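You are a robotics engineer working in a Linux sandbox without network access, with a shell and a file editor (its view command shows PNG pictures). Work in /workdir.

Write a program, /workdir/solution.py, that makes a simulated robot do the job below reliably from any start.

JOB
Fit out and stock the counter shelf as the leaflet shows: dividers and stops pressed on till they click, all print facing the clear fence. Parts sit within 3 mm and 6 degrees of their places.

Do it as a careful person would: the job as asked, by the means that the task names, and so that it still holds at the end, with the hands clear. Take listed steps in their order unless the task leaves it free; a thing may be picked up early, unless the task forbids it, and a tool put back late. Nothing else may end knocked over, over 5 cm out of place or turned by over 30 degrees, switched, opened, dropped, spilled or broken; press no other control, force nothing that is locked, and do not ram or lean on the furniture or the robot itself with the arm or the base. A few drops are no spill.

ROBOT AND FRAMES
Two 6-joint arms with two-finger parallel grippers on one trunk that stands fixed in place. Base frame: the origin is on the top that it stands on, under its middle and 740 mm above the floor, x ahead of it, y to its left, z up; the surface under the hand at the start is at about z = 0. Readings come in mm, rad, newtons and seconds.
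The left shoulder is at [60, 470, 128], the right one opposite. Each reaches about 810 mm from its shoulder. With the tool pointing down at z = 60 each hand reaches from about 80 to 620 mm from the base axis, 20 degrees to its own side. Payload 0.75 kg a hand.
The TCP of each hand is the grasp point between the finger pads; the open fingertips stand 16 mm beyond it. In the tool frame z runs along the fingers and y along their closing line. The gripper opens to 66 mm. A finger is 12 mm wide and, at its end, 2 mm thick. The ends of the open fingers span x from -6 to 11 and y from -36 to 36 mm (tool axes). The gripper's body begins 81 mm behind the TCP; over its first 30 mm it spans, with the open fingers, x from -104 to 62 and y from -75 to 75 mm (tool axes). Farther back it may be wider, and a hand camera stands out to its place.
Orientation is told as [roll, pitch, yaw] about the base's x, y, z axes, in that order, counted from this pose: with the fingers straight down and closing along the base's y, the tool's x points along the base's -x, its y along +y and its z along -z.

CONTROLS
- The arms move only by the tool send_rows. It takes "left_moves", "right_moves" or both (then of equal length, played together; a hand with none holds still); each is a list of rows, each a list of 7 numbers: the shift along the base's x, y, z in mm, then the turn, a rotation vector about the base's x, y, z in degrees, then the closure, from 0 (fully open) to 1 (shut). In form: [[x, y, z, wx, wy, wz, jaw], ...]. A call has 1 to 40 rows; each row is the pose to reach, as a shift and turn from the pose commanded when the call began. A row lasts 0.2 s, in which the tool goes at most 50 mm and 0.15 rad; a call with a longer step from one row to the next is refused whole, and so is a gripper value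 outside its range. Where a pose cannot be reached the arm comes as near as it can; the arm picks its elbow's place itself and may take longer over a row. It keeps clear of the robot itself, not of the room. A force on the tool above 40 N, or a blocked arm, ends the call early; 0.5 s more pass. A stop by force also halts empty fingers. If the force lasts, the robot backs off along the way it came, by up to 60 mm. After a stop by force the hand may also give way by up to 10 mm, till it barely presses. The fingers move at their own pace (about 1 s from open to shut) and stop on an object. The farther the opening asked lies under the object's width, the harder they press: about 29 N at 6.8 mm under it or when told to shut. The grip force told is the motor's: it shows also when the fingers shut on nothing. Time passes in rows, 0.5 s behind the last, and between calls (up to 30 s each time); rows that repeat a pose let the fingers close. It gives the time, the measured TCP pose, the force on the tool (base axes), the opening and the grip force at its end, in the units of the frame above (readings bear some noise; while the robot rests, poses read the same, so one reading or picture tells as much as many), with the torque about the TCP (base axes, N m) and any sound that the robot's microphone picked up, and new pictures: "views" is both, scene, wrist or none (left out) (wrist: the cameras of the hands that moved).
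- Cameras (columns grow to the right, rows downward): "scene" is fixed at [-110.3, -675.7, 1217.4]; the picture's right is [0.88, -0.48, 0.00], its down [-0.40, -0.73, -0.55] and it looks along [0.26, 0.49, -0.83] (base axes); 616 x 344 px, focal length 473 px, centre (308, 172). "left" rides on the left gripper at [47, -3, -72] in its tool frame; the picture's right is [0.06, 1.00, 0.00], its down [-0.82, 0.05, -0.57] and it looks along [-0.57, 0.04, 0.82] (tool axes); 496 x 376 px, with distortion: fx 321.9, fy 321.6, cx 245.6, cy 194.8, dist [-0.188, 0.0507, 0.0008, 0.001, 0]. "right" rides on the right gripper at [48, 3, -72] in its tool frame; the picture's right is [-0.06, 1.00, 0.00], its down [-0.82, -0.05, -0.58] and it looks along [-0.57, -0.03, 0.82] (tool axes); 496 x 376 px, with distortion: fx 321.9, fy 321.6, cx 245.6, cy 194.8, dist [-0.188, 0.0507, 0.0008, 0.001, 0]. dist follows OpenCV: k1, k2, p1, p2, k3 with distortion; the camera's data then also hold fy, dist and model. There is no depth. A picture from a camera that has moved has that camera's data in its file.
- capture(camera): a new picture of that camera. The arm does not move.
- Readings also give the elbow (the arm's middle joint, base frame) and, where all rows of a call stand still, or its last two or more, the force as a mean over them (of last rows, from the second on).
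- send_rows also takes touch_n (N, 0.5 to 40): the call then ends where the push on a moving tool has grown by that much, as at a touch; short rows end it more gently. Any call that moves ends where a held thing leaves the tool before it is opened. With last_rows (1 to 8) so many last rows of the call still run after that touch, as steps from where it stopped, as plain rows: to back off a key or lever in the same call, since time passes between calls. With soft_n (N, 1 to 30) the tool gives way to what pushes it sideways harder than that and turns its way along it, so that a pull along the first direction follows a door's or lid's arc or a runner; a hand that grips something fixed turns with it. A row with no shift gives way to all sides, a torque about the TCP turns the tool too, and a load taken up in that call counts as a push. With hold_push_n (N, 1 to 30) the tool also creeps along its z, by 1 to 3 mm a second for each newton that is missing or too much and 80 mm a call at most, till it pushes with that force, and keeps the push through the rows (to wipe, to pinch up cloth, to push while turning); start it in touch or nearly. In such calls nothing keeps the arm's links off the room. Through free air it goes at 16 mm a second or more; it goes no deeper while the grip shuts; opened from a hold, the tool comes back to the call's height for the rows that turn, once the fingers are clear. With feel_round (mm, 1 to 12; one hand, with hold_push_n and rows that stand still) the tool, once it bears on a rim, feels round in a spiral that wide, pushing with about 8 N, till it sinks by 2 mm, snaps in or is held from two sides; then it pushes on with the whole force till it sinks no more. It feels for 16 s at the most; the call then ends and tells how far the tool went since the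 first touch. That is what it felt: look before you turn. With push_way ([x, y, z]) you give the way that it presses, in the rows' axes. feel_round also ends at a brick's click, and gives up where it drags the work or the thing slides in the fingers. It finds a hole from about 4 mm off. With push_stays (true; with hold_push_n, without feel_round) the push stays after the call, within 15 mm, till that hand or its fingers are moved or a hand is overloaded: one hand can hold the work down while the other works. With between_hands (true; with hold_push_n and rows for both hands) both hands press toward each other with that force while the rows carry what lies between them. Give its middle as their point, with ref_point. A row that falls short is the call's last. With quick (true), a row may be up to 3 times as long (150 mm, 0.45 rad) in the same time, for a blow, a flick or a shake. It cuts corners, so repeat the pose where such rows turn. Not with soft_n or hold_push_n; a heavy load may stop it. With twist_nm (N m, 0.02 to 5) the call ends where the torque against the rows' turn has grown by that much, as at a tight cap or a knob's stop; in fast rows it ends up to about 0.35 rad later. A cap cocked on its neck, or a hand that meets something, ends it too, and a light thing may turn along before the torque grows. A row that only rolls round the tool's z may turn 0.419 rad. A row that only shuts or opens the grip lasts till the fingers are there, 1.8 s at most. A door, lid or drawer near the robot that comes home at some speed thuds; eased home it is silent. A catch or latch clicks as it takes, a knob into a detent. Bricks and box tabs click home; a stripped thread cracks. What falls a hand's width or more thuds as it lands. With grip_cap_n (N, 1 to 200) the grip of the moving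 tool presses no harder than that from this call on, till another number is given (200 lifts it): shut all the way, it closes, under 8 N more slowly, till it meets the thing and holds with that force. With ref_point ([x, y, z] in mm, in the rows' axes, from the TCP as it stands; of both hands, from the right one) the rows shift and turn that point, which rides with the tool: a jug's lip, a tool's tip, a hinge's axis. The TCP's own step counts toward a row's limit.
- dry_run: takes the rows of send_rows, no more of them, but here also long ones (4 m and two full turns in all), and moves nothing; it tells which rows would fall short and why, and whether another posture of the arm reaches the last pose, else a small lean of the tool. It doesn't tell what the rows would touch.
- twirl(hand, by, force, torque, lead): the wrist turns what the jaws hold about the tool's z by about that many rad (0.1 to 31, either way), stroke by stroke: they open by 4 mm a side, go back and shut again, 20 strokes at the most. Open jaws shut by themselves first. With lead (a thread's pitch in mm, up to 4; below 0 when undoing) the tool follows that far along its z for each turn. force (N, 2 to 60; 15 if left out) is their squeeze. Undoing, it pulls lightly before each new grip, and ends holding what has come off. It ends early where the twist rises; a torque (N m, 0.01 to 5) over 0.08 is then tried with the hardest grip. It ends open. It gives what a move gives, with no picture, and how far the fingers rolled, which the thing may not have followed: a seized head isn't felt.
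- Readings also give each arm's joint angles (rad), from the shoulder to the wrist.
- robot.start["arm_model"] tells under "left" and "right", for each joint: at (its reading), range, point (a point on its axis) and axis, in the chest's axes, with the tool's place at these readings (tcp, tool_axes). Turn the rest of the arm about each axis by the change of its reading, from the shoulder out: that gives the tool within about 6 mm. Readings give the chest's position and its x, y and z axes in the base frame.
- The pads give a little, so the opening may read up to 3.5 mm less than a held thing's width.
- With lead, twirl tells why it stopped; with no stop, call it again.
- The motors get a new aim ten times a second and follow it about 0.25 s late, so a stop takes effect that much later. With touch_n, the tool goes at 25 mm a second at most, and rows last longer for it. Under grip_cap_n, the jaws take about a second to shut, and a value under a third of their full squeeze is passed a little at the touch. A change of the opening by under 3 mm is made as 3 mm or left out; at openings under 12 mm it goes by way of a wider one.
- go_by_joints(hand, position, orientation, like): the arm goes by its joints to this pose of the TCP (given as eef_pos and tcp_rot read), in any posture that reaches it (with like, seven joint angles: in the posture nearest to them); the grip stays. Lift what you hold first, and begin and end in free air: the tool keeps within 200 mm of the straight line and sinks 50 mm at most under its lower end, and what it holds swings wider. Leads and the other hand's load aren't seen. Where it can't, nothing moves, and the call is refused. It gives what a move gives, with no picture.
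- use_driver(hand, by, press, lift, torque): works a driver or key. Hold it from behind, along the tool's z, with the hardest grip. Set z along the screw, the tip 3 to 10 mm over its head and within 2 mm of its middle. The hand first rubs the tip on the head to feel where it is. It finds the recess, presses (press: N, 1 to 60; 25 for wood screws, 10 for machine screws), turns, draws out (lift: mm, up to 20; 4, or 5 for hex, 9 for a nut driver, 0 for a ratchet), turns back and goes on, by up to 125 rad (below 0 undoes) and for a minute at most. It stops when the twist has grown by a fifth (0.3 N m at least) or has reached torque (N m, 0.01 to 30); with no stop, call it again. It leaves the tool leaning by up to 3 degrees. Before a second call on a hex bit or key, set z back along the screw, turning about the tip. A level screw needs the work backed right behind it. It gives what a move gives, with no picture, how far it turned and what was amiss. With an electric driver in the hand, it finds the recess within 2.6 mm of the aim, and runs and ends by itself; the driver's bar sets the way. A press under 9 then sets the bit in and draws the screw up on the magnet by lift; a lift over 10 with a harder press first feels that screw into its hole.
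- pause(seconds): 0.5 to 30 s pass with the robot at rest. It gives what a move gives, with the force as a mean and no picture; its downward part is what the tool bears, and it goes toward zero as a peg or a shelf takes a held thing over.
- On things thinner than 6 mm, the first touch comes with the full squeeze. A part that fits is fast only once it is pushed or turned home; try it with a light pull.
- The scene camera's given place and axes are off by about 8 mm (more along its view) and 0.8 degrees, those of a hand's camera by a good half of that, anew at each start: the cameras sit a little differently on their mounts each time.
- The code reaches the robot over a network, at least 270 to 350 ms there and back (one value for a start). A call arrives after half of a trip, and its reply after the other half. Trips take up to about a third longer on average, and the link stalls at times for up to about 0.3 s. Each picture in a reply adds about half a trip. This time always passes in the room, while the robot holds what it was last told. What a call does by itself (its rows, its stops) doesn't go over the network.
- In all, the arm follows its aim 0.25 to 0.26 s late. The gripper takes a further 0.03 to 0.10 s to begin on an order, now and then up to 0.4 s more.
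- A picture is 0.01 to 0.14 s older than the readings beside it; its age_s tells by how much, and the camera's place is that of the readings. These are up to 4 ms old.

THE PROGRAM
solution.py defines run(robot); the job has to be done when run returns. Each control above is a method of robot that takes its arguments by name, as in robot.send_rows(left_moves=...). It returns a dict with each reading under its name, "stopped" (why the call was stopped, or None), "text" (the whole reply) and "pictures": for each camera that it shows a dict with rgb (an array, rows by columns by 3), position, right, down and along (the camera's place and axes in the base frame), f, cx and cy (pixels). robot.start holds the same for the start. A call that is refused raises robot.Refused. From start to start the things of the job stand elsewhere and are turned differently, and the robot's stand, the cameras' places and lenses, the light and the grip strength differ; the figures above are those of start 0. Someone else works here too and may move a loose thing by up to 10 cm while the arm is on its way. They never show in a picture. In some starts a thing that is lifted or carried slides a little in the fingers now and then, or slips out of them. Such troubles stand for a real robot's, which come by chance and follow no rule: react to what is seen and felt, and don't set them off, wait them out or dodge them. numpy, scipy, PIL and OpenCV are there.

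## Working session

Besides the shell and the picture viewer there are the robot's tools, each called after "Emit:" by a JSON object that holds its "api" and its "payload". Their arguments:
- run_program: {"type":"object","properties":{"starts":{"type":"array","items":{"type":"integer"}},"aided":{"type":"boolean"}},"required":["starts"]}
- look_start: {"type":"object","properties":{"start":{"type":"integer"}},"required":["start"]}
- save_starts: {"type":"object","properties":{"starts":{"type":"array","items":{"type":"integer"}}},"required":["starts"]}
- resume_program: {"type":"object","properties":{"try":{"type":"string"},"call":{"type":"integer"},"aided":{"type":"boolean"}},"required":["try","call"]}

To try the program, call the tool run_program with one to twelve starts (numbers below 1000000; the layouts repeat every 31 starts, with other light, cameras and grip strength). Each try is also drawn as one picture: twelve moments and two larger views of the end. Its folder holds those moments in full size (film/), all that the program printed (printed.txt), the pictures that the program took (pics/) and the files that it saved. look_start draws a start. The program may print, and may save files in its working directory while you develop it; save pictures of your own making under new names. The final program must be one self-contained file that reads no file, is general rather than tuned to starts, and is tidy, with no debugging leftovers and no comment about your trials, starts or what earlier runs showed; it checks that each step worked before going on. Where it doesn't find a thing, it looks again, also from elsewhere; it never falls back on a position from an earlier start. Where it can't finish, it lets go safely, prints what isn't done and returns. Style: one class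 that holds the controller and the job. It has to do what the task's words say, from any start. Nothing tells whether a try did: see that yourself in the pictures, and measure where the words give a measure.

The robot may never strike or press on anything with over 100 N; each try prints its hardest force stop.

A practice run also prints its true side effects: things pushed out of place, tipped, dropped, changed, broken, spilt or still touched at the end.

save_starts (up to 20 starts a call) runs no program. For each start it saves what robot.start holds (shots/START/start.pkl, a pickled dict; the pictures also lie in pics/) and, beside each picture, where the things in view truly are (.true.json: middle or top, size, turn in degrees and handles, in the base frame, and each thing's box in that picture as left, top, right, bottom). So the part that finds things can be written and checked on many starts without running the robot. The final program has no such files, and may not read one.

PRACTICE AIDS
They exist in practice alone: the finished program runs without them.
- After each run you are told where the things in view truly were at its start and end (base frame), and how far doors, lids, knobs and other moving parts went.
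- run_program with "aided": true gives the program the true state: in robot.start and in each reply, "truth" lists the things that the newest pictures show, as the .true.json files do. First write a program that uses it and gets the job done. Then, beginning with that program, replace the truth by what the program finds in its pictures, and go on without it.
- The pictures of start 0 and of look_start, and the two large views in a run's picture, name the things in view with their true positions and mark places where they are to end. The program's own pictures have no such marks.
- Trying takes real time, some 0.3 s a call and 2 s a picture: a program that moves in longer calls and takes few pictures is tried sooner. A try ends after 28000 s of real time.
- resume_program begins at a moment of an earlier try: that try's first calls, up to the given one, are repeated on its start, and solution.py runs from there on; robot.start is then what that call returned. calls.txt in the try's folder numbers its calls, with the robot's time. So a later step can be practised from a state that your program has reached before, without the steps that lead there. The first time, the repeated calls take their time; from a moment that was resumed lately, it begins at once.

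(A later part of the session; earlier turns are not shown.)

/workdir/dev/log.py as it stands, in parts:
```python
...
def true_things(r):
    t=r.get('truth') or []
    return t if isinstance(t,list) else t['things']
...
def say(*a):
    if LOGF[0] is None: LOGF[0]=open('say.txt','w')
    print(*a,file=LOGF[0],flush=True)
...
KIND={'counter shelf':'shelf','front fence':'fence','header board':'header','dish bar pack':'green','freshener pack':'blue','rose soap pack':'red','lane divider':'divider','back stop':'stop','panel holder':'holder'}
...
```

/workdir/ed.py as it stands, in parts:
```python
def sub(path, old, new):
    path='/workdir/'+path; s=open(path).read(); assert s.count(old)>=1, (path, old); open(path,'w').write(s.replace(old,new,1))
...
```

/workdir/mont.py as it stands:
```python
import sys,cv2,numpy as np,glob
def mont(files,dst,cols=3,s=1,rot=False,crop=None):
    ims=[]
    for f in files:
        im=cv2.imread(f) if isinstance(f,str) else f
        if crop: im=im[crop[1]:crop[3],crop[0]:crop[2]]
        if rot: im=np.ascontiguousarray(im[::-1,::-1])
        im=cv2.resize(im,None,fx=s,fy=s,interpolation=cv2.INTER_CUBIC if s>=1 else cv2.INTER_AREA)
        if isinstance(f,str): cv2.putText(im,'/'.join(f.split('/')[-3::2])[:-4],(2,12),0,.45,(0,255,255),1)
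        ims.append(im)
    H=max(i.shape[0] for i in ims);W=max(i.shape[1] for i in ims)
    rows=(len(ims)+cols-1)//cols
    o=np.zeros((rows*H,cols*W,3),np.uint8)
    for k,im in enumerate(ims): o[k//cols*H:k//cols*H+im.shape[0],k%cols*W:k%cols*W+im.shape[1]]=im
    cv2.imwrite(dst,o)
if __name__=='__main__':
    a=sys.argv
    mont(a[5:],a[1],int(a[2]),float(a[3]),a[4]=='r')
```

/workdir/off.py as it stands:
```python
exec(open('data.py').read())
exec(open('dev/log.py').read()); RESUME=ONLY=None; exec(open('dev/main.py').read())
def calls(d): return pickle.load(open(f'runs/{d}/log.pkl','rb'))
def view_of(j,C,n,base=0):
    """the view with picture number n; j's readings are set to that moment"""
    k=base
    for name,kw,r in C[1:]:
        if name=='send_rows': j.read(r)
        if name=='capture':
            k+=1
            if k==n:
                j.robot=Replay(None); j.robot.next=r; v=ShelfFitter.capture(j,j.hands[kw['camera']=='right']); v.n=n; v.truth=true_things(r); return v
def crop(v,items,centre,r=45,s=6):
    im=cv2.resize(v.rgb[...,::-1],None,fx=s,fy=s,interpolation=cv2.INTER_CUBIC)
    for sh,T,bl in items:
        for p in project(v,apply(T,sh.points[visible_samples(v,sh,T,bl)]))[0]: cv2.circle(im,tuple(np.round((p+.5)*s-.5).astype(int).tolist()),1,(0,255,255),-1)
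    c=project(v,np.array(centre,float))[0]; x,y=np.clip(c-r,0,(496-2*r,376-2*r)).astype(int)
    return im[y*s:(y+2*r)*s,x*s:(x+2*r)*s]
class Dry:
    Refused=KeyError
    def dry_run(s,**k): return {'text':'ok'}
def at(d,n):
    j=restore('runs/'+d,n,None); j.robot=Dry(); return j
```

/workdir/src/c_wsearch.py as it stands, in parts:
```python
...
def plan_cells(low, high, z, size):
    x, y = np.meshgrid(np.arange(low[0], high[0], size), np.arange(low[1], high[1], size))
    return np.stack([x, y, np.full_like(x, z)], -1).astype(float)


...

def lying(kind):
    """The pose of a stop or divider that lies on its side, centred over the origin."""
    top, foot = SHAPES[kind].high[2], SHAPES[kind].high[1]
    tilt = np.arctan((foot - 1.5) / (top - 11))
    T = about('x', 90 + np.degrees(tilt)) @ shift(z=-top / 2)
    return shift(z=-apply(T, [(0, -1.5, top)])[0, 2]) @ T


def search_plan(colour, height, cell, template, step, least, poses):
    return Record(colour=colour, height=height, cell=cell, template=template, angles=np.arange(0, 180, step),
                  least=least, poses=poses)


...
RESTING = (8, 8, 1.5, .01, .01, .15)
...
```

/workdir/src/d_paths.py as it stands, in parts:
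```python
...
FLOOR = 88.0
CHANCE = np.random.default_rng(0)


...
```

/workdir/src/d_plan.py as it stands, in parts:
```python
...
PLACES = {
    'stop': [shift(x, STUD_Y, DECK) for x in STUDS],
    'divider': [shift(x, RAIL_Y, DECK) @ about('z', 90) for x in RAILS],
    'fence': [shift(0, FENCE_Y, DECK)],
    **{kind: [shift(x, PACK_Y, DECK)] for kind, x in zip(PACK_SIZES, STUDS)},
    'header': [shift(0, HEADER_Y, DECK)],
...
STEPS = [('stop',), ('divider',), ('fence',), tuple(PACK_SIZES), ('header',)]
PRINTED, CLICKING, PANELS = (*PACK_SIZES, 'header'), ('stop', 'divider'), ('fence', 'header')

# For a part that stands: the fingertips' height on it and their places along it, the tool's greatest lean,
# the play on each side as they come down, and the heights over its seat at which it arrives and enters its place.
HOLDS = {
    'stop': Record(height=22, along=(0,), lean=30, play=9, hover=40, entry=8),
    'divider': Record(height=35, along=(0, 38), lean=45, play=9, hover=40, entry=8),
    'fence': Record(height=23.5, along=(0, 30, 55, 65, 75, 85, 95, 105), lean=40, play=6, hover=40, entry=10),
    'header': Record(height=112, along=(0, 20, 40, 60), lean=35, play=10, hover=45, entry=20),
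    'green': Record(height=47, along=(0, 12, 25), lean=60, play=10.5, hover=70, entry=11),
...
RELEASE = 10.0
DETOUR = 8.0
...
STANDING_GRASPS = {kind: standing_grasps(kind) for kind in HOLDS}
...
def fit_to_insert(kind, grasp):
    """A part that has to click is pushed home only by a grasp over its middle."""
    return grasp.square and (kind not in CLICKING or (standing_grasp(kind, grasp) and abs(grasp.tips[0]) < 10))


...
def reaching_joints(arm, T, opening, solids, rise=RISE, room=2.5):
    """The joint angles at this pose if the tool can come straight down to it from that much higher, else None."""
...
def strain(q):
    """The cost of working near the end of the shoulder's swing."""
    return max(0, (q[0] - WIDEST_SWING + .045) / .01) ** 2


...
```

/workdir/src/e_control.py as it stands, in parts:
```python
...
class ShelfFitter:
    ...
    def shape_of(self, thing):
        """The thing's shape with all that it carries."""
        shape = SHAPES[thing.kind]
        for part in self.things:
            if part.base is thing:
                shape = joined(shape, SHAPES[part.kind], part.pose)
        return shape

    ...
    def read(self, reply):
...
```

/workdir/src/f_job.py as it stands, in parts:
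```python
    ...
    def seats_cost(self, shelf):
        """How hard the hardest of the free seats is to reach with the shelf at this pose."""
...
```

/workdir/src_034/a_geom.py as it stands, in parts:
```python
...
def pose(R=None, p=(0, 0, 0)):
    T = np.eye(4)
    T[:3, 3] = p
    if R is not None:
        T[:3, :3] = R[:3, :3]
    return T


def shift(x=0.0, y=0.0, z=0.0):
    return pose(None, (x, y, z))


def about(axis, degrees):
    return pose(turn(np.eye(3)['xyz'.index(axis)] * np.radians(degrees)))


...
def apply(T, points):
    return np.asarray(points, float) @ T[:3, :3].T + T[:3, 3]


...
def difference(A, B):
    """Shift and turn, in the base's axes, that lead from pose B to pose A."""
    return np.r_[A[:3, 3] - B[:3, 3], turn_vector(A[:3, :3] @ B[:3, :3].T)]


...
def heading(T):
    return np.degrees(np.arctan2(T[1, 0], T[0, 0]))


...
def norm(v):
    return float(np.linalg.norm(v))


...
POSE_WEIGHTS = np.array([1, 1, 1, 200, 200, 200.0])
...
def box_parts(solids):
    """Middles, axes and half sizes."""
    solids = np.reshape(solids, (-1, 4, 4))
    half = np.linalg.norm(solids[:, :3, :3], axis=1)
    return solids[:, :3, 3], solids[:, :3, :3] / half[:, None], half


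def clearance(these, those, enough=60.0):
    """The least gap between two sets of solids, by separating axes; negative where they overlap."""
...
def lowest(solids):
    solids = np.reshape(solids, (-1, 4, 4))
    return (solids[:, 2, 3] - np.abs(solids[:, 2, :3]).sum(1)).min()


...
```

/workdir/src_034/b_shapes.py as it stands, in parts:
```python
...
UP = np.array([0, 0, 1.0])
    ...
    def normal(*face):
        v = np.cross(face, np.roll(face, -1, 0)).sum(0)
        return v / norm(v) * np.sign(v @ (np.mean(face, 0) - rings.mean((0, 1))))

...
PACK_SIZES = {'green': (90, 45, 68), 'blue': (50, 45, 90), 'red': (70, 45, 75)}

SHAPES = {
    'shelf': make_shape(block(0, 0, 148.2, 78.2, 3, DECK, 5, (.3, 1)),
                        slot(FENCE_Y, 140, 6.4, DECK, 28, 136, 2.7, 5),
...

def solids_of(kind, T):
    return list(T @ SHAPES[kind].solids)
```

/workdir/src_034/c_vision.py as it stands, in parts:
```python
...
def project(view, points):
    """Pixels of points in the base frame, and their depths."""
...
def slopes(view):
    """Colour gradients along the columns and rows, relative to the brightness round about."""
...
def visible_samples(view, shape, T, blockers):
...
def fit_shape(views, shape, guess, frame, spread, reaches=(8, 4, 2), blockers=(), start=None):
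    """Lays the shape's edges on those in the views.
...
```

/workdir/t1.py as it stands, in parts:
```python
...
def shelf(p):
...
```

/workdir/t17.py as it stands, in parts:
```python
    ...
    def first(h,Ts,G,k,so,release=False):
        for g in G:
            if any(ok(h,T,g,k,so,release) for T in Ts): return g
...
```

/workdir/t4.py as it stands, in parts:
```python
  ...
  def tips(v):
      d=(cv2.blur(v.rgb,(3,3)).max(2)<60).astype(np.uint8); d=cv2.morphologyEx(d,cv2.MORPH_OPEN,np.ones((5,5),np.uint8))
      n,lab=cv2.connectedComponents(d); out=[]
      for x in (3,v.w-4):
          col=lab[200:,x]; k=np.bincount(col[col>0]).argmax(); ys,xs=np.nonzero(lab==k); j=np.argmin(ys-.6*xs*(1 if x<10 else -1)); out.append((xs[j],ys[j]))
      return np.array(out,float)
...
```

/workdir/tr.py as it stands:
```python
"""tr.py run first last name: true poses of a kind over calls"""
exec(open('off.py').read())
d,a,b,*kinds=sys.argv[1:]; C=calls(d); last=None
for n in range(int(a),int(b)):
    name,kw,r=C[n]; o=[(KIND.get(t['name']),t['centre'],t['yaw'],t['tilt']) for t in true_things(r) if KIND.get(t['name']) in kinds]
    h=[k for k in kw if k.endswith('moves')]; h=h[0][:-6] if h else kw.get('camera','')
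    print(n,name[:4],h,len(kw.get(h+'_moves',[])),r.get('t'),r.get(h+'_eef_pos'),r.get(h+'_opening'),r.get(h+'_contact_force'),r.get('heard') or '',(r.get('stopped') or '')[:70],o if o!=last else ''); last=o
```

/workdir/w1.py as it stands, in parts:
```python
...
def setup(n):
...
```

View /workdir/v/a.png

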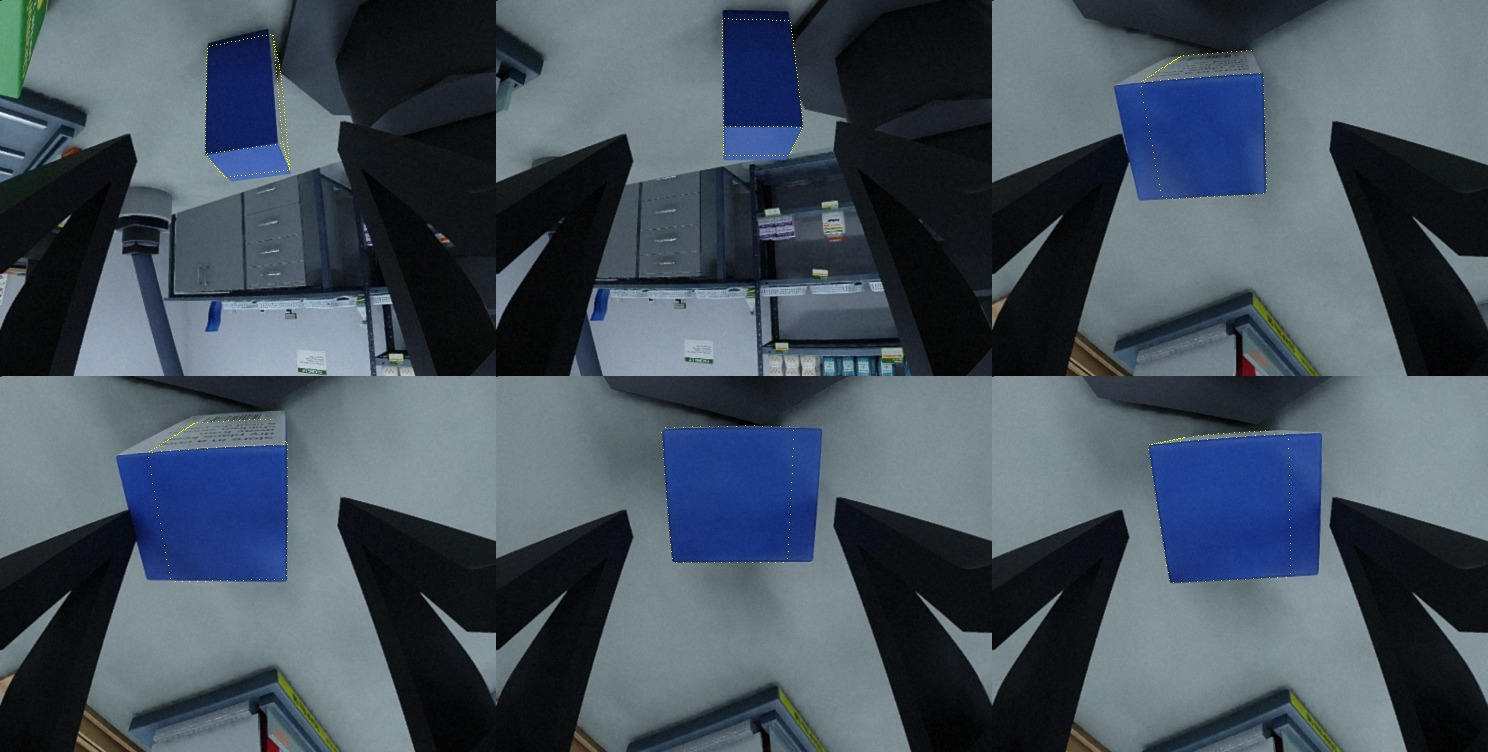

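```bash
cd /workdir && cat > x1.py <<'E'
exec(open('off.py').read())
for d,n in (('027_start2',477),('031_start2',881),('035_start11',585),('035_start12',292),('035_start6',413),('035_start6',697)):
    C=calls(d); s=open(f'runs/{d}/say.txt').read().split('\n')
    i=[k for k,l in enumerate(s) if 'left the tool' in l and l.endswith(f'#{n}')][0]
    kind=[l for l in s[:i] if l.startswith('pick_up')][-1].split()[1]
    base=0
    m=[k for k in range(len(C)) if 'left the tool' in str(C[k][2].get('stopped'))]
    m=min(m,key=lambda k:abs(k-n))
    print('##',d,n,kind,m); last=None
    for k in range(m-3,m+5):
        name,kw,r=C[k]
        h=[k for k in kw if k.endswith('moves')]
        o=[(t['centre'],t['yaw'],t['tilt']) for t in true_things(r) if KIND.get(t['name'])==kind]
        if h: print(k-m,len(kw[h[0]]),r['t'],r[h[0][:-6]+'_eef_pos'],o if o!=last else ''); last=o
E
python3 x1.py | cut -c1-220
```

```text
## 027_start2 477 divider 477
-3 2 979.4 [221.1, -353.4, 108.1] [([193.0, -34.0, 28.0], -89.0, 0), ([65.0, -140.0, 46.0], -54.0, 9), ([217.0, -354.0, 87.0], 125.0, 9), ([269.0, 123.0, 28.0], -107.0, 0)]
-1 5 982.1 [224.1, -355.3, 146.1] [([193.0, -34.0, 28.0], -89.0, 0), ([72.0, -152.0, 46.0], -54.0, 17), ([222.0, -357.0, 125.0], 126.0, 17), ([269.0, 123.0, 28.0], -107.0, 0)]
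0 8 984.9 [328.6, -507.5, 331.7] [([193.0, -34.0, 28.0], -89.0, 0), ([321.0, -299.0, 46.0], -90.0, 0), ([320.0, -565.0, 46.0], 90.0, 0), ([269.0, 123.0, 28.0], -107.0, 0)]
1 19 989.6 [179.0, -55.2, 245.2] 
3 5 992.0 [219.5, -110.1, 151.4] 
## 031_start2 881 green 881Traceback (most recent call last):
  File "/workdir/x1.py", line 14, in <module>
    if h: print(k-m,len(kw[h[0]]),r['t'],r[h[0][:-6]+'_eef_pos'],o if o!=last else ''); last=o
                                  ~^^^^^
KeyError: 't'
```

```bash
cd /workdir && sed -i "s/r\['t'\],r\[h\[0\]\[:-6\]+'_eef_pos'\]/r.get('t'),r.get(h[0][:-6]+'_eef_pos')/; s/(('027_start2',477),/(/" x1.py && python3 x1.py | cut -c1-220
```

```text
## 031_start2 881 green 881
-3 8 None None [([564.0, -467.0, 148.0], 36.0, 1)]
-2 19 None None 
-1 19 None None 
0 19 1208.0 [278.7, -298.1, 208.3] [([332.0, -297.0, 34.0], 97.0, 0)]
1 12 1211.3 [321.5, -515.2, 328.8] 
2 8 1214.0 [245.1, -320.4, 171.0] 
3 2 1216.1 [244.8, -320.3, 170.8] 
## 035_start11 585 red 585
-3 5 1079.5 [269.7, -219.1, 70.8] [([256.0, -229.0, 38.0], -138.0, 0)]
-2 2 1081.7 [269.7, -219.5, 70.3] 
-1 2 1083.0 [269.7, -219.5, 70.3] 
0 6 1084.9 [269.1, -220.4, 110.6] [([255.0, -230.0, 38.0], -138.0, 0)]
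1 12 1088.1 [326.6, -515.7, 332.7] 
2 33 1095.9 [280.0, -209.7, 143.4] 
3 2 1098.0 [279.5, -209.6, 143.1] 
## 035_start12 292 stop 292
-3 2 639.9 [494.6, 44.5, 19.3] [([515.0, 43.0, 6.0], 107.0, 101), ([181.0, 95.0, 39.0], 98.0, 0), ([168.0, -8.0, 39.0], -82.0, 0)]
-2 2 641.5 [497.0, 42.0, 22.1] [([516.0, 42.0, 6.0], 107.0, 101), ([181.0, 95.0, 39.0], 98.0, 0), ([168.0, -8.0, 39.0], -82.0, 0)]
-1 2 642.9 [497.1, 42.0, 22.1] 
0 6 645.2 [495.6, 43.9, 60.7] [([485.0, 27.0, 6.0], 79.0, 102), ([181.0, 95.0, 39.0], 98.0, 0), ([168.0, -8.0, 39.0], -82.0, 0)]
1 1 646.3 [494.9, 44.5, 60.8] [([485.0, 27.0, 6.0], 79.0, 101), ([181.0, 95.0, 39.0], 98.0, 0), ([168.0, -8.0, 39.0], -82.0, 0)]
2 5 648.2 [493.8, 44.8, 93.7] 
3 25 654.1 [331.7, 513.7, 349.2] 
4 13 657.9 [416.4, 105.2, 207.8] 
## 035_start6 413 divider 413
-3 5 771.3 [230.6, 241.7, 49.4] [([239.0, -138.0, 46.0], -99.0, 0), ([239.0, 240.0, 28.0], -99.0, 0), ([281.0, 124.0, 46.0], 81.0, 0), ([311.0, 352.0, 28.0], -92.0, 0)]
-2 2 772.9 [230.7, 241.6, 49.0] [([239.0, -138.0, 46.0], -99.0, 0), ([239.0, 241.0, 28.0], -99.0, 0), ([281.0, 124.0, 46.0], 81.0, 0), ([311.0, 352.0, 28.0], -92.0, 0)]
-1 2 774.2 [230.8, 241.6, 49.0] 
0 7 776.2 [230.4, 241.8, 88.9] [([239.0, -138.0, 46.0], -99.0, 0), ([238.0, 242.0, 28.0], -99.0, 0), ([281.0, 124.0, 46.0], 81.0, 0), ([311.0, 352.0, 28.0], -92.0, 0)]
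1 1 777.2 [230.3, 241.3, 89.0] 
2 5 779.1 [229.4, 243.5, 128.0] 
3 28 785.6 [332.4, 509.6, 331.0] 
4 10 788.7 [206.1, 267.3, 161.0] 
## 035_start6 697 red 697
-3 2 1247.6 [149.5, -317.7, 70.0] [([142.0, -311.0, 38.0], 10.0, 0)]
-2 2 1248.9 [149.5, -317.6, 70.0] 
-1 6 1250.9 [148.4, -319.4, 108.2] [([141.0, -313.0, 76.0], 10.0, 0)]
0 18 1253.3 [177.2, -253.1, 172.3] [([158.0, -278.0, 38.0], -9.0, 0)]
1 11 1256.4 [326.3, -519.4, 325.7] 
2 33 1264.3 [194.9, -226.3, 166.7] 
3 2 1266.3 [194.9, -226.4, 166.2] 
```

```bash
cd /workdir && ls runs/035_start8/pics | head -3; python3 mont.py v/a.png 3 1 n runs/035_start9/v39.jpg runs/035_start8/v40.jpg runs/035_start7/v41.jpg runs/035_start8/v102.jpg runs/035_start8/pics/*104_*.png runs/035_start8/pics/*105_*.png
```

```text
000_left.json
000_left.png
000_right.json[ WARN:0@0.035] global loadsave.cpp:275 findDecoder imread_('runs/035_start8/pics/*105_*.png'): can't open/read file: check file path/integrity
Traceback (most recent call last):
  File "/workdir/mont.py", line 18, in <module>
    mont(a[5:],a[1],int(a[2]),float(a[3]),a[4]=='r')
    ~~~~^^^^^^^^^^^^^^^^^^^^^^^^^^^^^^^^^^^^^^^^^^^^
  File "/workdir/mont.py", line 8, in mont
    im=cv2.resize(im,None,fx=s,fy=s,interpolation=cv2.INTER_CUBIC if s>=1 else cv2.INTER_AREA)
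cv2.error: OpenCV(4.12.0) /io/opencv/modules/imgproc/src/resize.cpp:4208: error: (-215:Assertion failed) !ssize.empty() in function 'resize'
```

View /workdir/v/a.png

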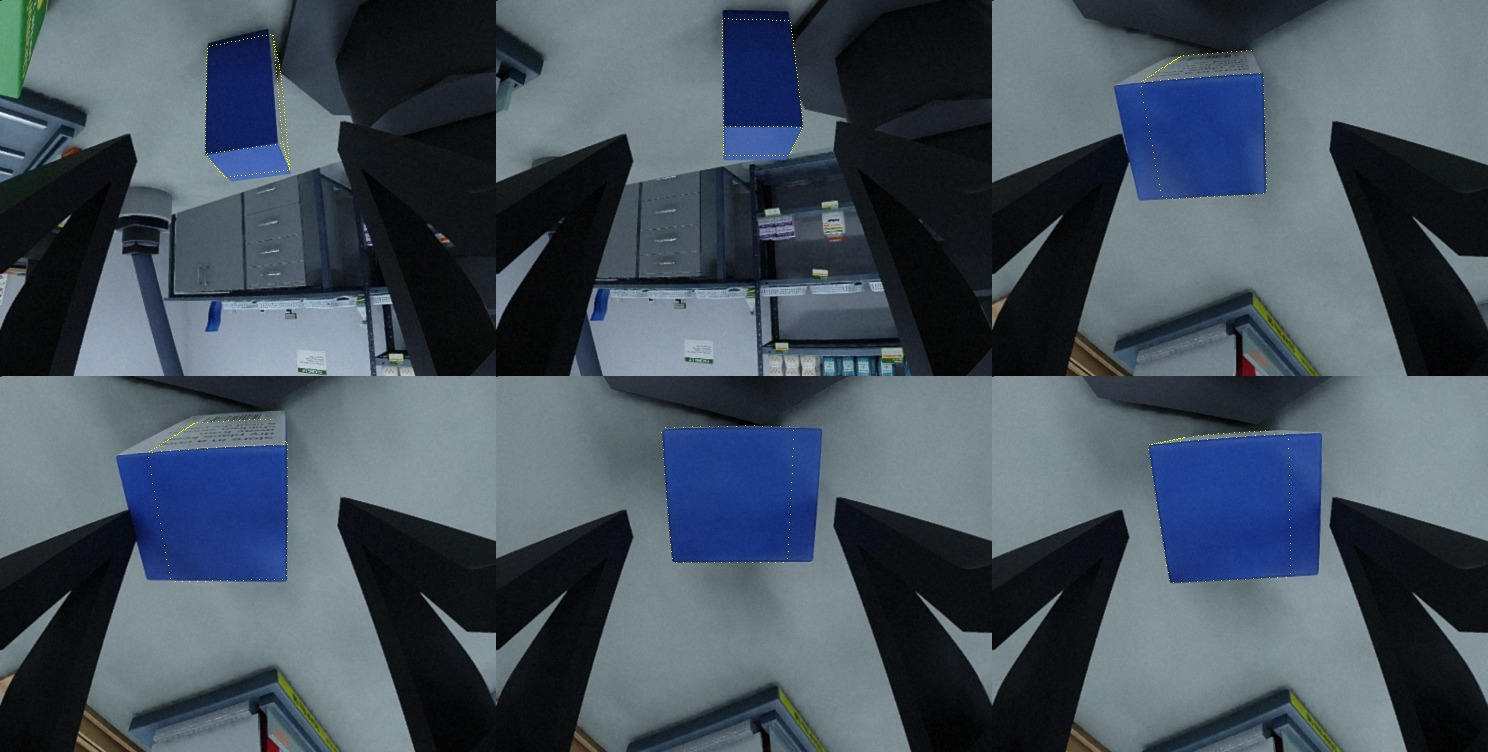

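```bash
cd /workdir && cat > x2.py <<'E'
exec(open('off.py').read())
from mont import mont
d='035_start8'; C=calls(d)
ims=[cv2.imread(f'runs/{f}.jpg') for f in ('035_start9/v39','035_start8/v40','035_start8/v102')]
ims+=[np.ascontiguousarray(C[k][2]['pictures']['right']['rgb'][...,::-1]) for k in (476,478,480)]
mont(ims,'v/a.png',3)
E
python3 x2.py
```

```text
(no output)
```

View /workdir/v/a.png

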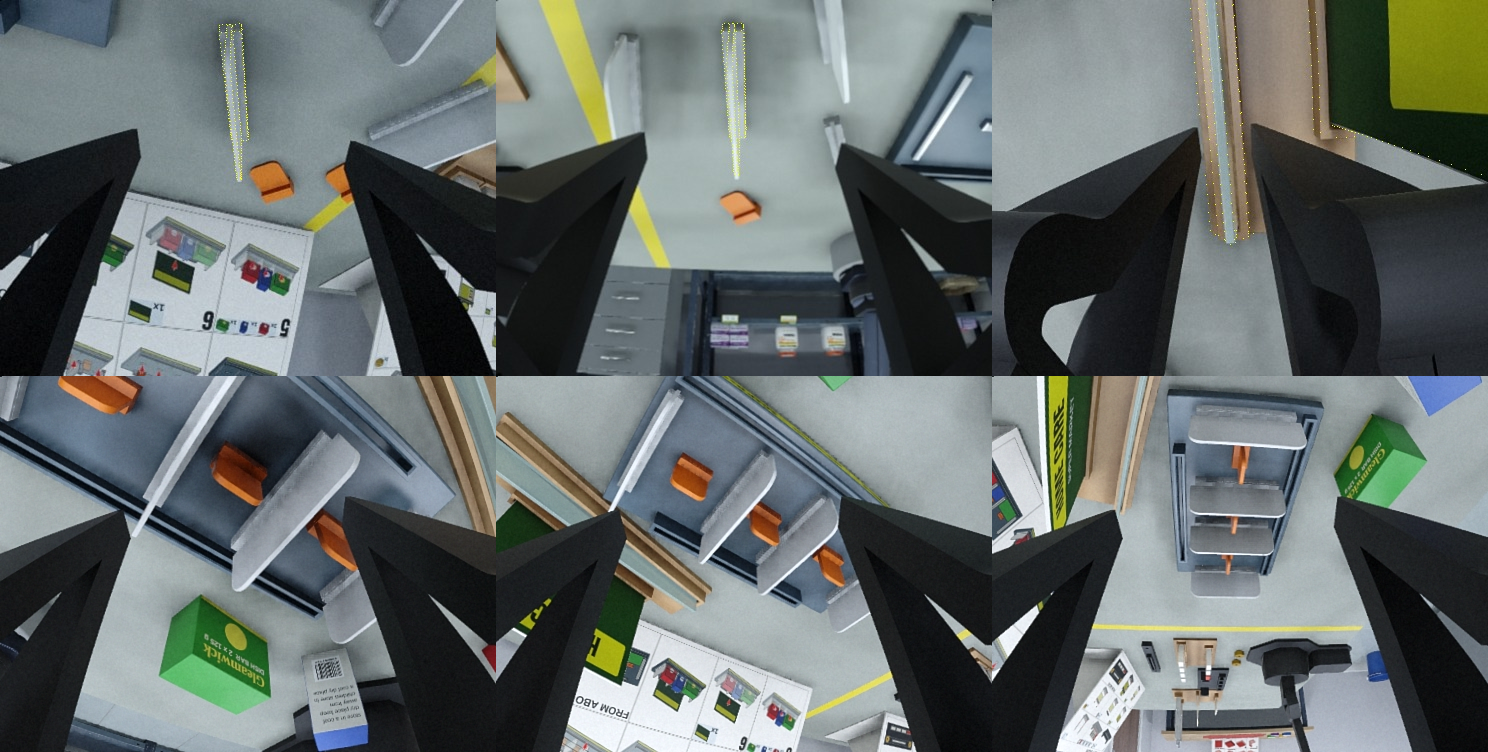

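```bash
cd /workdir && cat w1.py | head -50; python3 tr.py 035_start12 194 204 shelf stop | cut -c1-260
```

```text
"""offline planner on true layouts"""
exec(open('data.py').read())
import json
exec(open('dev/main.py').read().split('def instrument')[0])
class Fake:
    def __init__(s,n): s.start=pickle.load(open(f'shots/{n}/start.pkl','rb'))
    def dry_run(s,**k): return {'text':'ok'}
def lay(n):
    T={}
    for f in glob.glob(f'shots/{n}/pics/*.true.json'):
        for t in json.load(open(f))['things']: T[(t['name'],tuple(t['centre']))]=t
    return list(T.values())
def setup(n):
    global bare_table
    j=ShelfFitter(Fake(n)); L=lay(n); other=[]; j.fixtures=list(j.body)
    for t in L:
        k=KIND.get(t['name']); T=true_pose(t)
        if k=='leaflet': j.fixtures=j.fixtures+[solid(T@shift(0,-96)@about('x',-28),(-218,-3,0),(218,90,303))]
        elif k is None: other.append(T[:2,3])
        elif k not in PANELS:
            th=[x for x in j.things if x.kind==k and x.lost][0]; th.pose=T; th.lost=False
    for t in L:
        if t['name']=='header board':
            T=true_pose(t); h=j.things[3]
            if (inverse(j.holder.pose)@T)[1,3]<0: j.holder.pose=j.holder.pose@about('z',180)
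            j.put(h,T,j.holder)
    for th in j.things: th.print_known=True
    for h in j.hands: h.q=natural_joints(h.arm,tool_pose((330,SIDE[h.name]*520,330),0))
    def bare_table(v,cells):
        b=np.ones(cells.shape[:2])
        for o in other: b[np.linalg.norm(cells[...,:2]-o,axis=2)<70]=0
        return b
    return j
if __name__=='__main__':
  for n in map(int,sys.argv[1:]):
    j=setup(n); o=[]; t0=time.time()
    for k in PLACES:
        o.append('|'+k[:2])
        for _ in range(12):
            if not j.free_seats(k): break
            try: w=j.plan(k)
            except RuntimeError as e:
                o.append(f'!!{e}'); th=[t for t in j.things if t.kind==k and not t.home]
                for t,s in zip(th,j.free_seats(k)): t.base,t.pose,t.home,t.lost=j.shelf,s,True,False
                break
            n1=w.first.hand.name[0]
            for h in j.hands: h.held=None
            if w.thing.home: j.shelf.pose=w.spot; j.shelf_slid=True; o.append(f'{n1}SLIDE{w.cost:.0f}')
            elif w.spot is not None: w.thing.pose=w.spot; w.thing.base=None; o.append(f'{n1}S{w.cost:.0f}'+('' if w.thing.kind==k else w.thing.kind)+('' if w.first.grasp.square else 'skew'))
            elif w.last.seat is None: h=w.last.hand; h.grasp=w.last.grasp; j.carry(h,w.thing,inverse(h.grasp.pose)); o.append(f'{n1}PASS{w.cost:.0f}')
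194 capt left 0 None None None None   [('shelf', [170.0, -20.0, 19.0], 98.0, 0), ('stop', [515.0, 43.0, 6.0], 107.0, 101), ('stop', [157.0, 68.0, 39.0], 98.0, 0), ('stop', [485.0, 142.0, 6.0], 45.0, 101)]
195 send left 5 432.1 [159.1, 73.2, 58.3] 22.0 [-0.4, -0.6, 1.1]   
196 send left 2 433.7 [158.8, 73.2, 57.6] 2.9 [0.3, 1.4, 6.2]   
197 send left 2 435.1 [158.8, 73.2, 57.6] 2.9 [0.0, 0.9, 6.0]   
198 send left 11 438.1 [182.6, 101.9, 59.5] 2.9 [1.1, -4.3, -0.2] pop  [('shelf', [170.0, -18.0, 19.0], 98.0, 0), ('stop', [515.0, 43.0, 6.0], 107.0, 101), ('stop', [181.0, 96.0, 40.0], 98.0, 5), ('stop', [485.0, 142.0, 6.0], 45.0, 101)]
199 send left 1 439.2 [182.6, 102.7, 59.5] 2.9 [1.5, -1.5, -1.5]   [('shelf', [170.0, -18.0, 19.0], 98.0, 0), ('stop', [515.0, 43.0, 6.0], 107.0, 101), ('stop', [181.0, 97.0, 40.0], 98.0, 5), ('stop', [485.0, 142.0, 6.0], 45.0, 101)]
200 send left 2 440.6 [182.3, 102.7, 59.6] 14.0 [0.5, -2.7, -0.7]   [('shelf', [170.0, -18.0, 19.0], 98.0, 0), ('stop', [515.0, 43.0, 6.0], 107.0, 101), ('stop', [181.0, 95.0, 39.0], 98.0, 0), ('stop', [485.0, 142.0, 6.0], 45.0, 101)]
201 send left 5 442.7 [181.9, 102.2, 99.4] 14.0 [-0.2, -0.9, -1.7]   
202 capt left 0 None None None None   
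203 send left 1 445.0 [181.8, 101.4, 100.4] 14.0 [1.0, -1.7, -0.9]   
```

```bash
cd /workdir && cat > x3.py <<'E'
exec(open('w1.py').read().split("if __name__")[0])
for n in range(31):
    j=setup(n); c=j.seats_cost(j.shelf.pose)
    o=''
    if c>DETOUR:
        solids = np.array([*j.fixtures, *j.shelf.pose @ j.shape_of(j.shelf).solids])
        for kind in PLACES:
            for seat in PLACES[kind]:
                best=(99,)
                for g,h in itertools.product(STANDING_GRASPS[kind],j.hands):
                    if fit_to_insert(kind,g) and g.cost<best[0]:
                        q=reaching_joints(h.arm,j.shelf.pose@seat@g.pose,g.width+RELEASE,solids,HOLDS[kind].hover)
                        if q is not None: best=min(best,(round(g.cost+strain(q),1),h.name[0],round(g.tips[0]),round(q[0],2),round(q[2],2)))
                if best[0]>DETOUR: o+=f' {kind}{seat[0,3]:.0f}:{best}'
    print(n,j.shelf.pose[:2,3],round(heading(j.shelf.pose)),round(c,1),o,flush=True)
E
python3 x3.py | sed 's/np.float64//g'
```

```text
0 [260. -50.] -90 0.0 
1 [289.  -5.] 87 0.0 
2 [ 141. -244.] 126 8.1  divider134:((8.1), 'r', 0, (1.3), (1.7))
3 [215.  -2.] 106 1.4 
4 [260.   0.] -90 0.1 
5 [ 217. -178.] -144 0.1 
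6 [260.  -7.] -99 0.0 
7 [ 310. -100.] -90 0.0 
8 [ 260. -100.] -90 0.0 
9 [260. -50.] -90 0.0 
10 [203. -99.] 108 0.4 
11 [277.  -3.] 93 0.0 
12 [170. -20.] 98 11.9  header0:((11.9), 'r', -60, (1.3), (2.23))
13 [243. -14.] -23 3.4 
14 [234.  12.] 36 1.6 
15 [343.  28.] 3 1.8 
16 [262.   4.] -136 0.1 
17 [245. -87.] -131 0.0 
18 [260.   0.] -90 0.1 
19 [265.  -8.] -15 3.0 
20 [ 232. -112.] -14 48.0  divider-134:(99,)
21 [262.  30.] -157 1.8 
22 [200. -92.] -93 4.1 
23 [229.  72.] -89 0.4 
24 [260. -50.] -90 0.0 
25 [ 310. -100.] -90 0.0 
26 [213. -37.] -69 1.8 
27 [ 310. -100.] -90 0.0 
28 [236. -50.] -12 48.0  divider-134:(99,)
29 [255.   9.] 75 0.0 
30 [225.  56.] -142 2.6 
```

```bash
cd /workdir && cat ed.py && cp -r src src_035 && cat > e1.py <<'E'
from ed import *
# ---- shapes: rests
sub('src/b_shapes.py','''def solids_of(kind, T):
    return list(T @ SHAPES[kind].solids)''','''def solids_of(kind, T):
    return list(T @ SHAPES[kind].solids)


def lying(kind, axis='x', degrees=90):
    """The pose, over the origin, in which a part lies once it has tipped that far; a foot props its blade up."""
    _, foot, top = SHAPES[kind].high
    slant = np.degrees(np.arctan((foot - 1.5) / (top - 11))) * (kind in CLICKING)
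    T = about(axis, degrees + slant) @ shift(*-SHAPES[kind].middle)
    return shift(z=-lowest(solids_of(kind, T))) @ T


# The poses that look different in which a thing can rest on the table; it stands in the first.
RESTS = {'shelf': [np.eye(4)], 'holder': [np.eye(4)],
         **{kind: [np.eye(4), lying(kind)] for kind in (*CLICKING, *PANELS)},
         **{kind: [np.eye(4), lying(kind), lying(kind, 'y')] for kind in PACK_SIZES}}''')
sub('src/b_shapes.py','''
SHAPES = {''','''PRINTED, CLICKING, PANELS = (*PACK_SIZES, 'header'), ('stop', 'divider'), ('fence', 'header')

SHAPES = {''')
sub('src/d_plan.py','''PRINTED, CLICKING, PANELS = (*PACK_SIZES, 'header'), ('stop', 'divider'), ('fence', 'header')
''','')
s=open('src/c_wsearch.py').read()
a=s.index('def lying(kind):'); b=s.index('def search_plan')
s=s[:a]+s[b:]
open('src/c_wsearch.py','w').write(s)
open('src/c_xhunt.py','w').write('''

# ---------------------------------------------------------------- the hunt for a thing that may lie in any way

DIRECTIONS = np.arange(8) * np.pi / 8
HUNT_REACH = 140.0
ASKEW = np.array([5, 5, 5, .08, .08, .08])
CHANCE = np.random.default_rng(0)


def strange_edges(view, known):
    """For each direction, each pixel's distance from an edge that runs that way and is none of a known thing."""
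    du, dv = slopes(view)
    edges = cv2.Canny(np.int16(1000 * du), np.int16(1000 * dv), 9, 18, L2gradient=True) > 0
    across = .5 * np.arctan2(2 * (du * dv).sum(2), (du * du - dv * dv).sum(2))
    explained = np.uint8(view.covered)
    for shape, T, blockers in known:
        index = visible_samples(view, shape, T, blockers)
        ends = [project(view, apply(T, shape.points[index] + s * shape.tangents[index]))[0] for s in (-3, 3)]
        cv2.polylines(explained, list(np.int32(np.round(np.stack(ends, 1)))), False, 1, 4)
    edges &= explained == 0
    return np.array([cv2.distanceTransform(np.uint8(~edges | (np.cos(2 * (across - way)) > -.8)), cv2.DIST_L2, 3)
                     for way in DIRECTIONS])


def edge_gains(distances, width):
    """How much nearer to an edge each pixel lies than its surroundings do."""
    near = np.exp(-.5 * (distances / width) ** 2)
    gains = np.array([each - cv2.GaussianBlur(each, (0, 0), 10 + 2 * width) for each in near])
    gains[:, [0, -1]] = gains[:, :, [0, -1]] = 0
    return gains


def edge_scores(views, gains, rows, R, p):
    """For many poses at once: what the edge samples gain in the views."""
    scores = np.zeros(len(p))
    for part in np.array_split(np.arange(len(p)), 1 + len(p) // 500):
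        points, tangents = [rows[:, k:k + 3] @ R[part].transpose(0, 2, 1) for k in (0, 3)]
        points += p[part, None]
        for view, gain in zip(views, gains):
            eyes = np.einsum('ij,ijk->ik', view.pose[:3, 3] - p[part], R[part])
            facing = np.maximum(*[eyes @ rows[:, k:k + 3].T - (rows[:, :3] * rows[:, k:k + 3]).sum(1) for k in (6, 9)])
            pixels = project(view, points)[0]
            along = project(view, points + tangents)[0] - pixels
            way = np.int32(np.arctan2(along[..., 1], along[..., 0]) / DIRECTIONS[1] + 16.5) % len(DIRECTIONS)
            u, v = np.int32(np.clip(pixels + .5, 0, np.array(gain.shape[:0:-1]) - 1)).transpose(2, 0, 1)
            scores[part] += (gain[way, v, u] * (facing > 0)).sum(1)
    return scores


def scattered_poses(kind, spot, solids, count):
    """Turns and middles of the thing at rest round the spot, and which of them lie on something, at a slant."""
    cells, shape = plan_cells(spot - HUNT_REACH, spot + HUNT_REACH, 0, 8).reshape(-1, 3), SHAPES[kind]
    middles, axes, halves = box_parts(solids)
    way = np.einsum('ijk,jkl->ijl', (cells[:, None] - middles) * (1, 1, 0), axes)
    beside = (np.abs(way) < halves + .5 * norm(shape.high - shape.low)).all(2)
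    heights = np.minimum((beside * (middles[:, 2] + halves[:, 2])).max(1), 75) * (kind in PLACES)
    index, rests = CHANCE.integers(len(cells), size=count), CHANCE.choice(RESTS[kind], count)
    raised = (heights[index] > 0) & (CHANCE.random(count) < .7)
    slants = CHANCE.normal(size=(count, 3)) * (.3, .3, 0) * raised[:, None] * CHANCE.random((count, 1))
    R = (Rotation.from_rotvec(slants) * Rotation.from_rotvec(CHANCE.uniform(0, 2 * np.pi, (count, 1)) * UP)).as_matrix()
    z = (rests[:, 2, :3] @ shape.middle + rests[:, 2, 3]) + raised * heights[index] * CHANCE.random(count)
    return R @ rests[:, :3, :3], cells[index] + z[:, None] * UP, raised


def hunt(kind, shape, views, spot, known, solids):
    """Fits of a thing that stands or lies anyhow round the spot, the best first.

    Many random poses are scored by the edges that nothing else explains; the best of them climb to better ones.
    """
    rows = shape.rows[np.linspace(0, len(shape.rows) - 1, 60).astype(int)]
    rows[:, :3] -= SHAPES[kind].middle
    distances = [strange_edges(view, known) for view in views]
    R, p, raised = scattered_poses(kind, spot, solids, 120000)
    for width, keep, tries in ((6, 1500, 1), (6, 1000, 12), (5, 500, 16), (4, 250, 24), (3, 120, 40), (2, 60, 60)):
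        gains = [edge_gains(each, width) for each in distances]
        for _ in range(1 + 2 * (tries > 1)):
            moves = CHANCE.normal(size=(len(p), tries, 6)) * CHANCE.random((len(p), tries, 1)) * 1.3 * width
            moves[:, 0] = moves[~raised, :, 2:5] = 0
            turns = Rotation.from_rotvec(moves[..., 3:].reshape(-1, 3) / (shape.high - shape.low).max() * 2.5)
            R, p = turns.as_matrix() @ np.repeat(R, tries, 0), (p[:, None] + moves[..., :3]).reshape(-1, 3)
            scores = edge_scores(views, gains, rows, R, p).reshape(-1, tries)
            best = np.argsort(-scores.max(1))[:keep]
            chosen = best * tries + scores.argmax(1)[best]
            R, p, raised = R[chosen], p[chosen], raised[best]
    fits, tried = [], []
    for turned, middle, slanted in zip(R, p, raised):
        T = pose(turned, middle) @ shift(*-SHAPES[kind].middle)
        if len(tried) < 16 and all(norm(difference(T, other) * POSE_WEIGHTS ** .8) > 6 for other in tried):
            tried.append(T)
            fit = fit_shape(views, shape, T, shift(*middle), ASKEW if slanted else RESTING, (5, 3, 2), solids)
            height, gap = lowest(fit.pose @ shape.solids), clearance(fit.pose @ shape.solids, solids)
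            if min(height, gap) > -4 and min(height, gap) < 5:
                fit.worth = fit.score * fit.count ** .3 * (1 - .05 * slanted)
                fits.append(fit)
    return sorted(fits, key=lambda fit: -fit.worth)
''')
sub('src/d_paths.py','CHANCE = np.random.default_rng(0)\n','')
E
python3 e1.py; cat build.py data.py
```

```text
def sub(path, old, new):
    path='/workdir/'+path; s=open(path).read(); assert s.count(old)>=1, (path, old); open(path,'w').write(s.replace(old,new,1))
def between(path, a, b, new):
    path='/workdir/'+path; s=open(path).read(); i=s.index(a); k=s.index(b,i) if b else len(s); open(path,'w').write(s[:i]+new+s[k:])
"""build.py [dev file ...]: src/*.py (+ dev files) -> solution.py"""
import sys,glob
def source(): return ''.join(open(f).read() for f in sorted(glob.glob('/workdir/src/*.py')))
if __name__=='__main__':
    s=source()+''.join('\n\n'+open(f).read() for f in sys.argv[1:])
    compile(s,'solution.py','exec'); open('/workdir/solution.py','w').write(s); print(len(s.splitlines()),'lines')
import pickle,glob,os,numpy as np,build,time,sys
from mont import mont
exec(build.source())
np.set_printoptions(precision=1,suppress=True,linewidth=200)
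KIND={'counter shelf':'shelf','front fence':'fence','header board':'header','dish bar pack':'green','freshener pack':'blue','rose soap pack':'red','lane divider':'divider','back stop':'stop','panel holder':'holder','counter shelf leaflet':'leaflet','offer sign leaflet':'leaflet'}
def true_things(r):
    t=r.get('truth') or []
    return t if isinstance(t,list) else t['things']
def true_pose(t):
    k=KIND.get(t['name']); c=t['centre']
    if k=='stop': return shift(*c)@about('z',t['yaw'])@about('x',t['tilt'])@shift(z=-21)
    return shift(c[0],c[1],t['foot_top_z'][0])@about('z',t['yaw']+(90 if k=='divider' else 0))
def layout(C):
    out=[]
    for n,k,r in C:
        for t in true_things(r):
            if not any(o['name']==t['name'] and norm(np.array(o['centre'])-t['centre'])<5 for o in out): out.append(t)
    return out
class Replay:
    def __init__(s,start): s.start=start; s.next=None
    def capture(s,camera): return s.next
def load(d):
    """job, views (fingers calibrated, arm not), layout"""
    C=pickle.load(open(d+'/log.pkl','rb')); rp=Replay(C[0][2]); j=ShelfFitter(rp); V=[]; done=set()
    for n,k,r in C[1:]:
        if n=='send_rows': j.read(r)
        if n=='capture':
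            h=j.hands[k['camera']]; rp.next=r
            if h.name not in done: done.add(h.name); assert j.find_fingers(h)
            else: V.append(j.capture(h))
    return j,V,layout(C)
def draw(im,view,kind,T,col=(0,255,255),s=1):
    sh=SHAPES[kind]; i=visible_samples(view,sh,T,[])
    for p in project(view,apply(T,sh.points[i]))[0]: cv2.circle(im,tuple(np.round((p+.5)*s-.5).astype(int).tolist()),0,col,-1)
    return im
def bgr(view,s=1): return cv2.resize(view.rgb[...,::-1],None,fx=s,fy=s,interpolation=cv2.INTER_CUBIC) if s!=1 else view.rgb[...,::-1].copy()
SURVEYS=sorted(glob.glob('runs/011_start*'))
def load_cal(d):
    j,V,L=load(d); E,Ts=pickle.load(open(d+'/cal.pkl','rb'))
    for h,e in zip(j.hands.values(),E): h.errors=e; h.arm=corrected_arm(h,e)
    for v in V: v.pose=forward(v.hand.arm,v.q)[0]@v.hand.camera
    T=true_pose([t for t in L if t['name']=='counter shelf'][0]); G=Ts@inverse(T)
    return j,V,[Record(kind=KIND.get(t['name'],t['name']),pose=G@true_pose(t),t=t) for t in L],Ts
```

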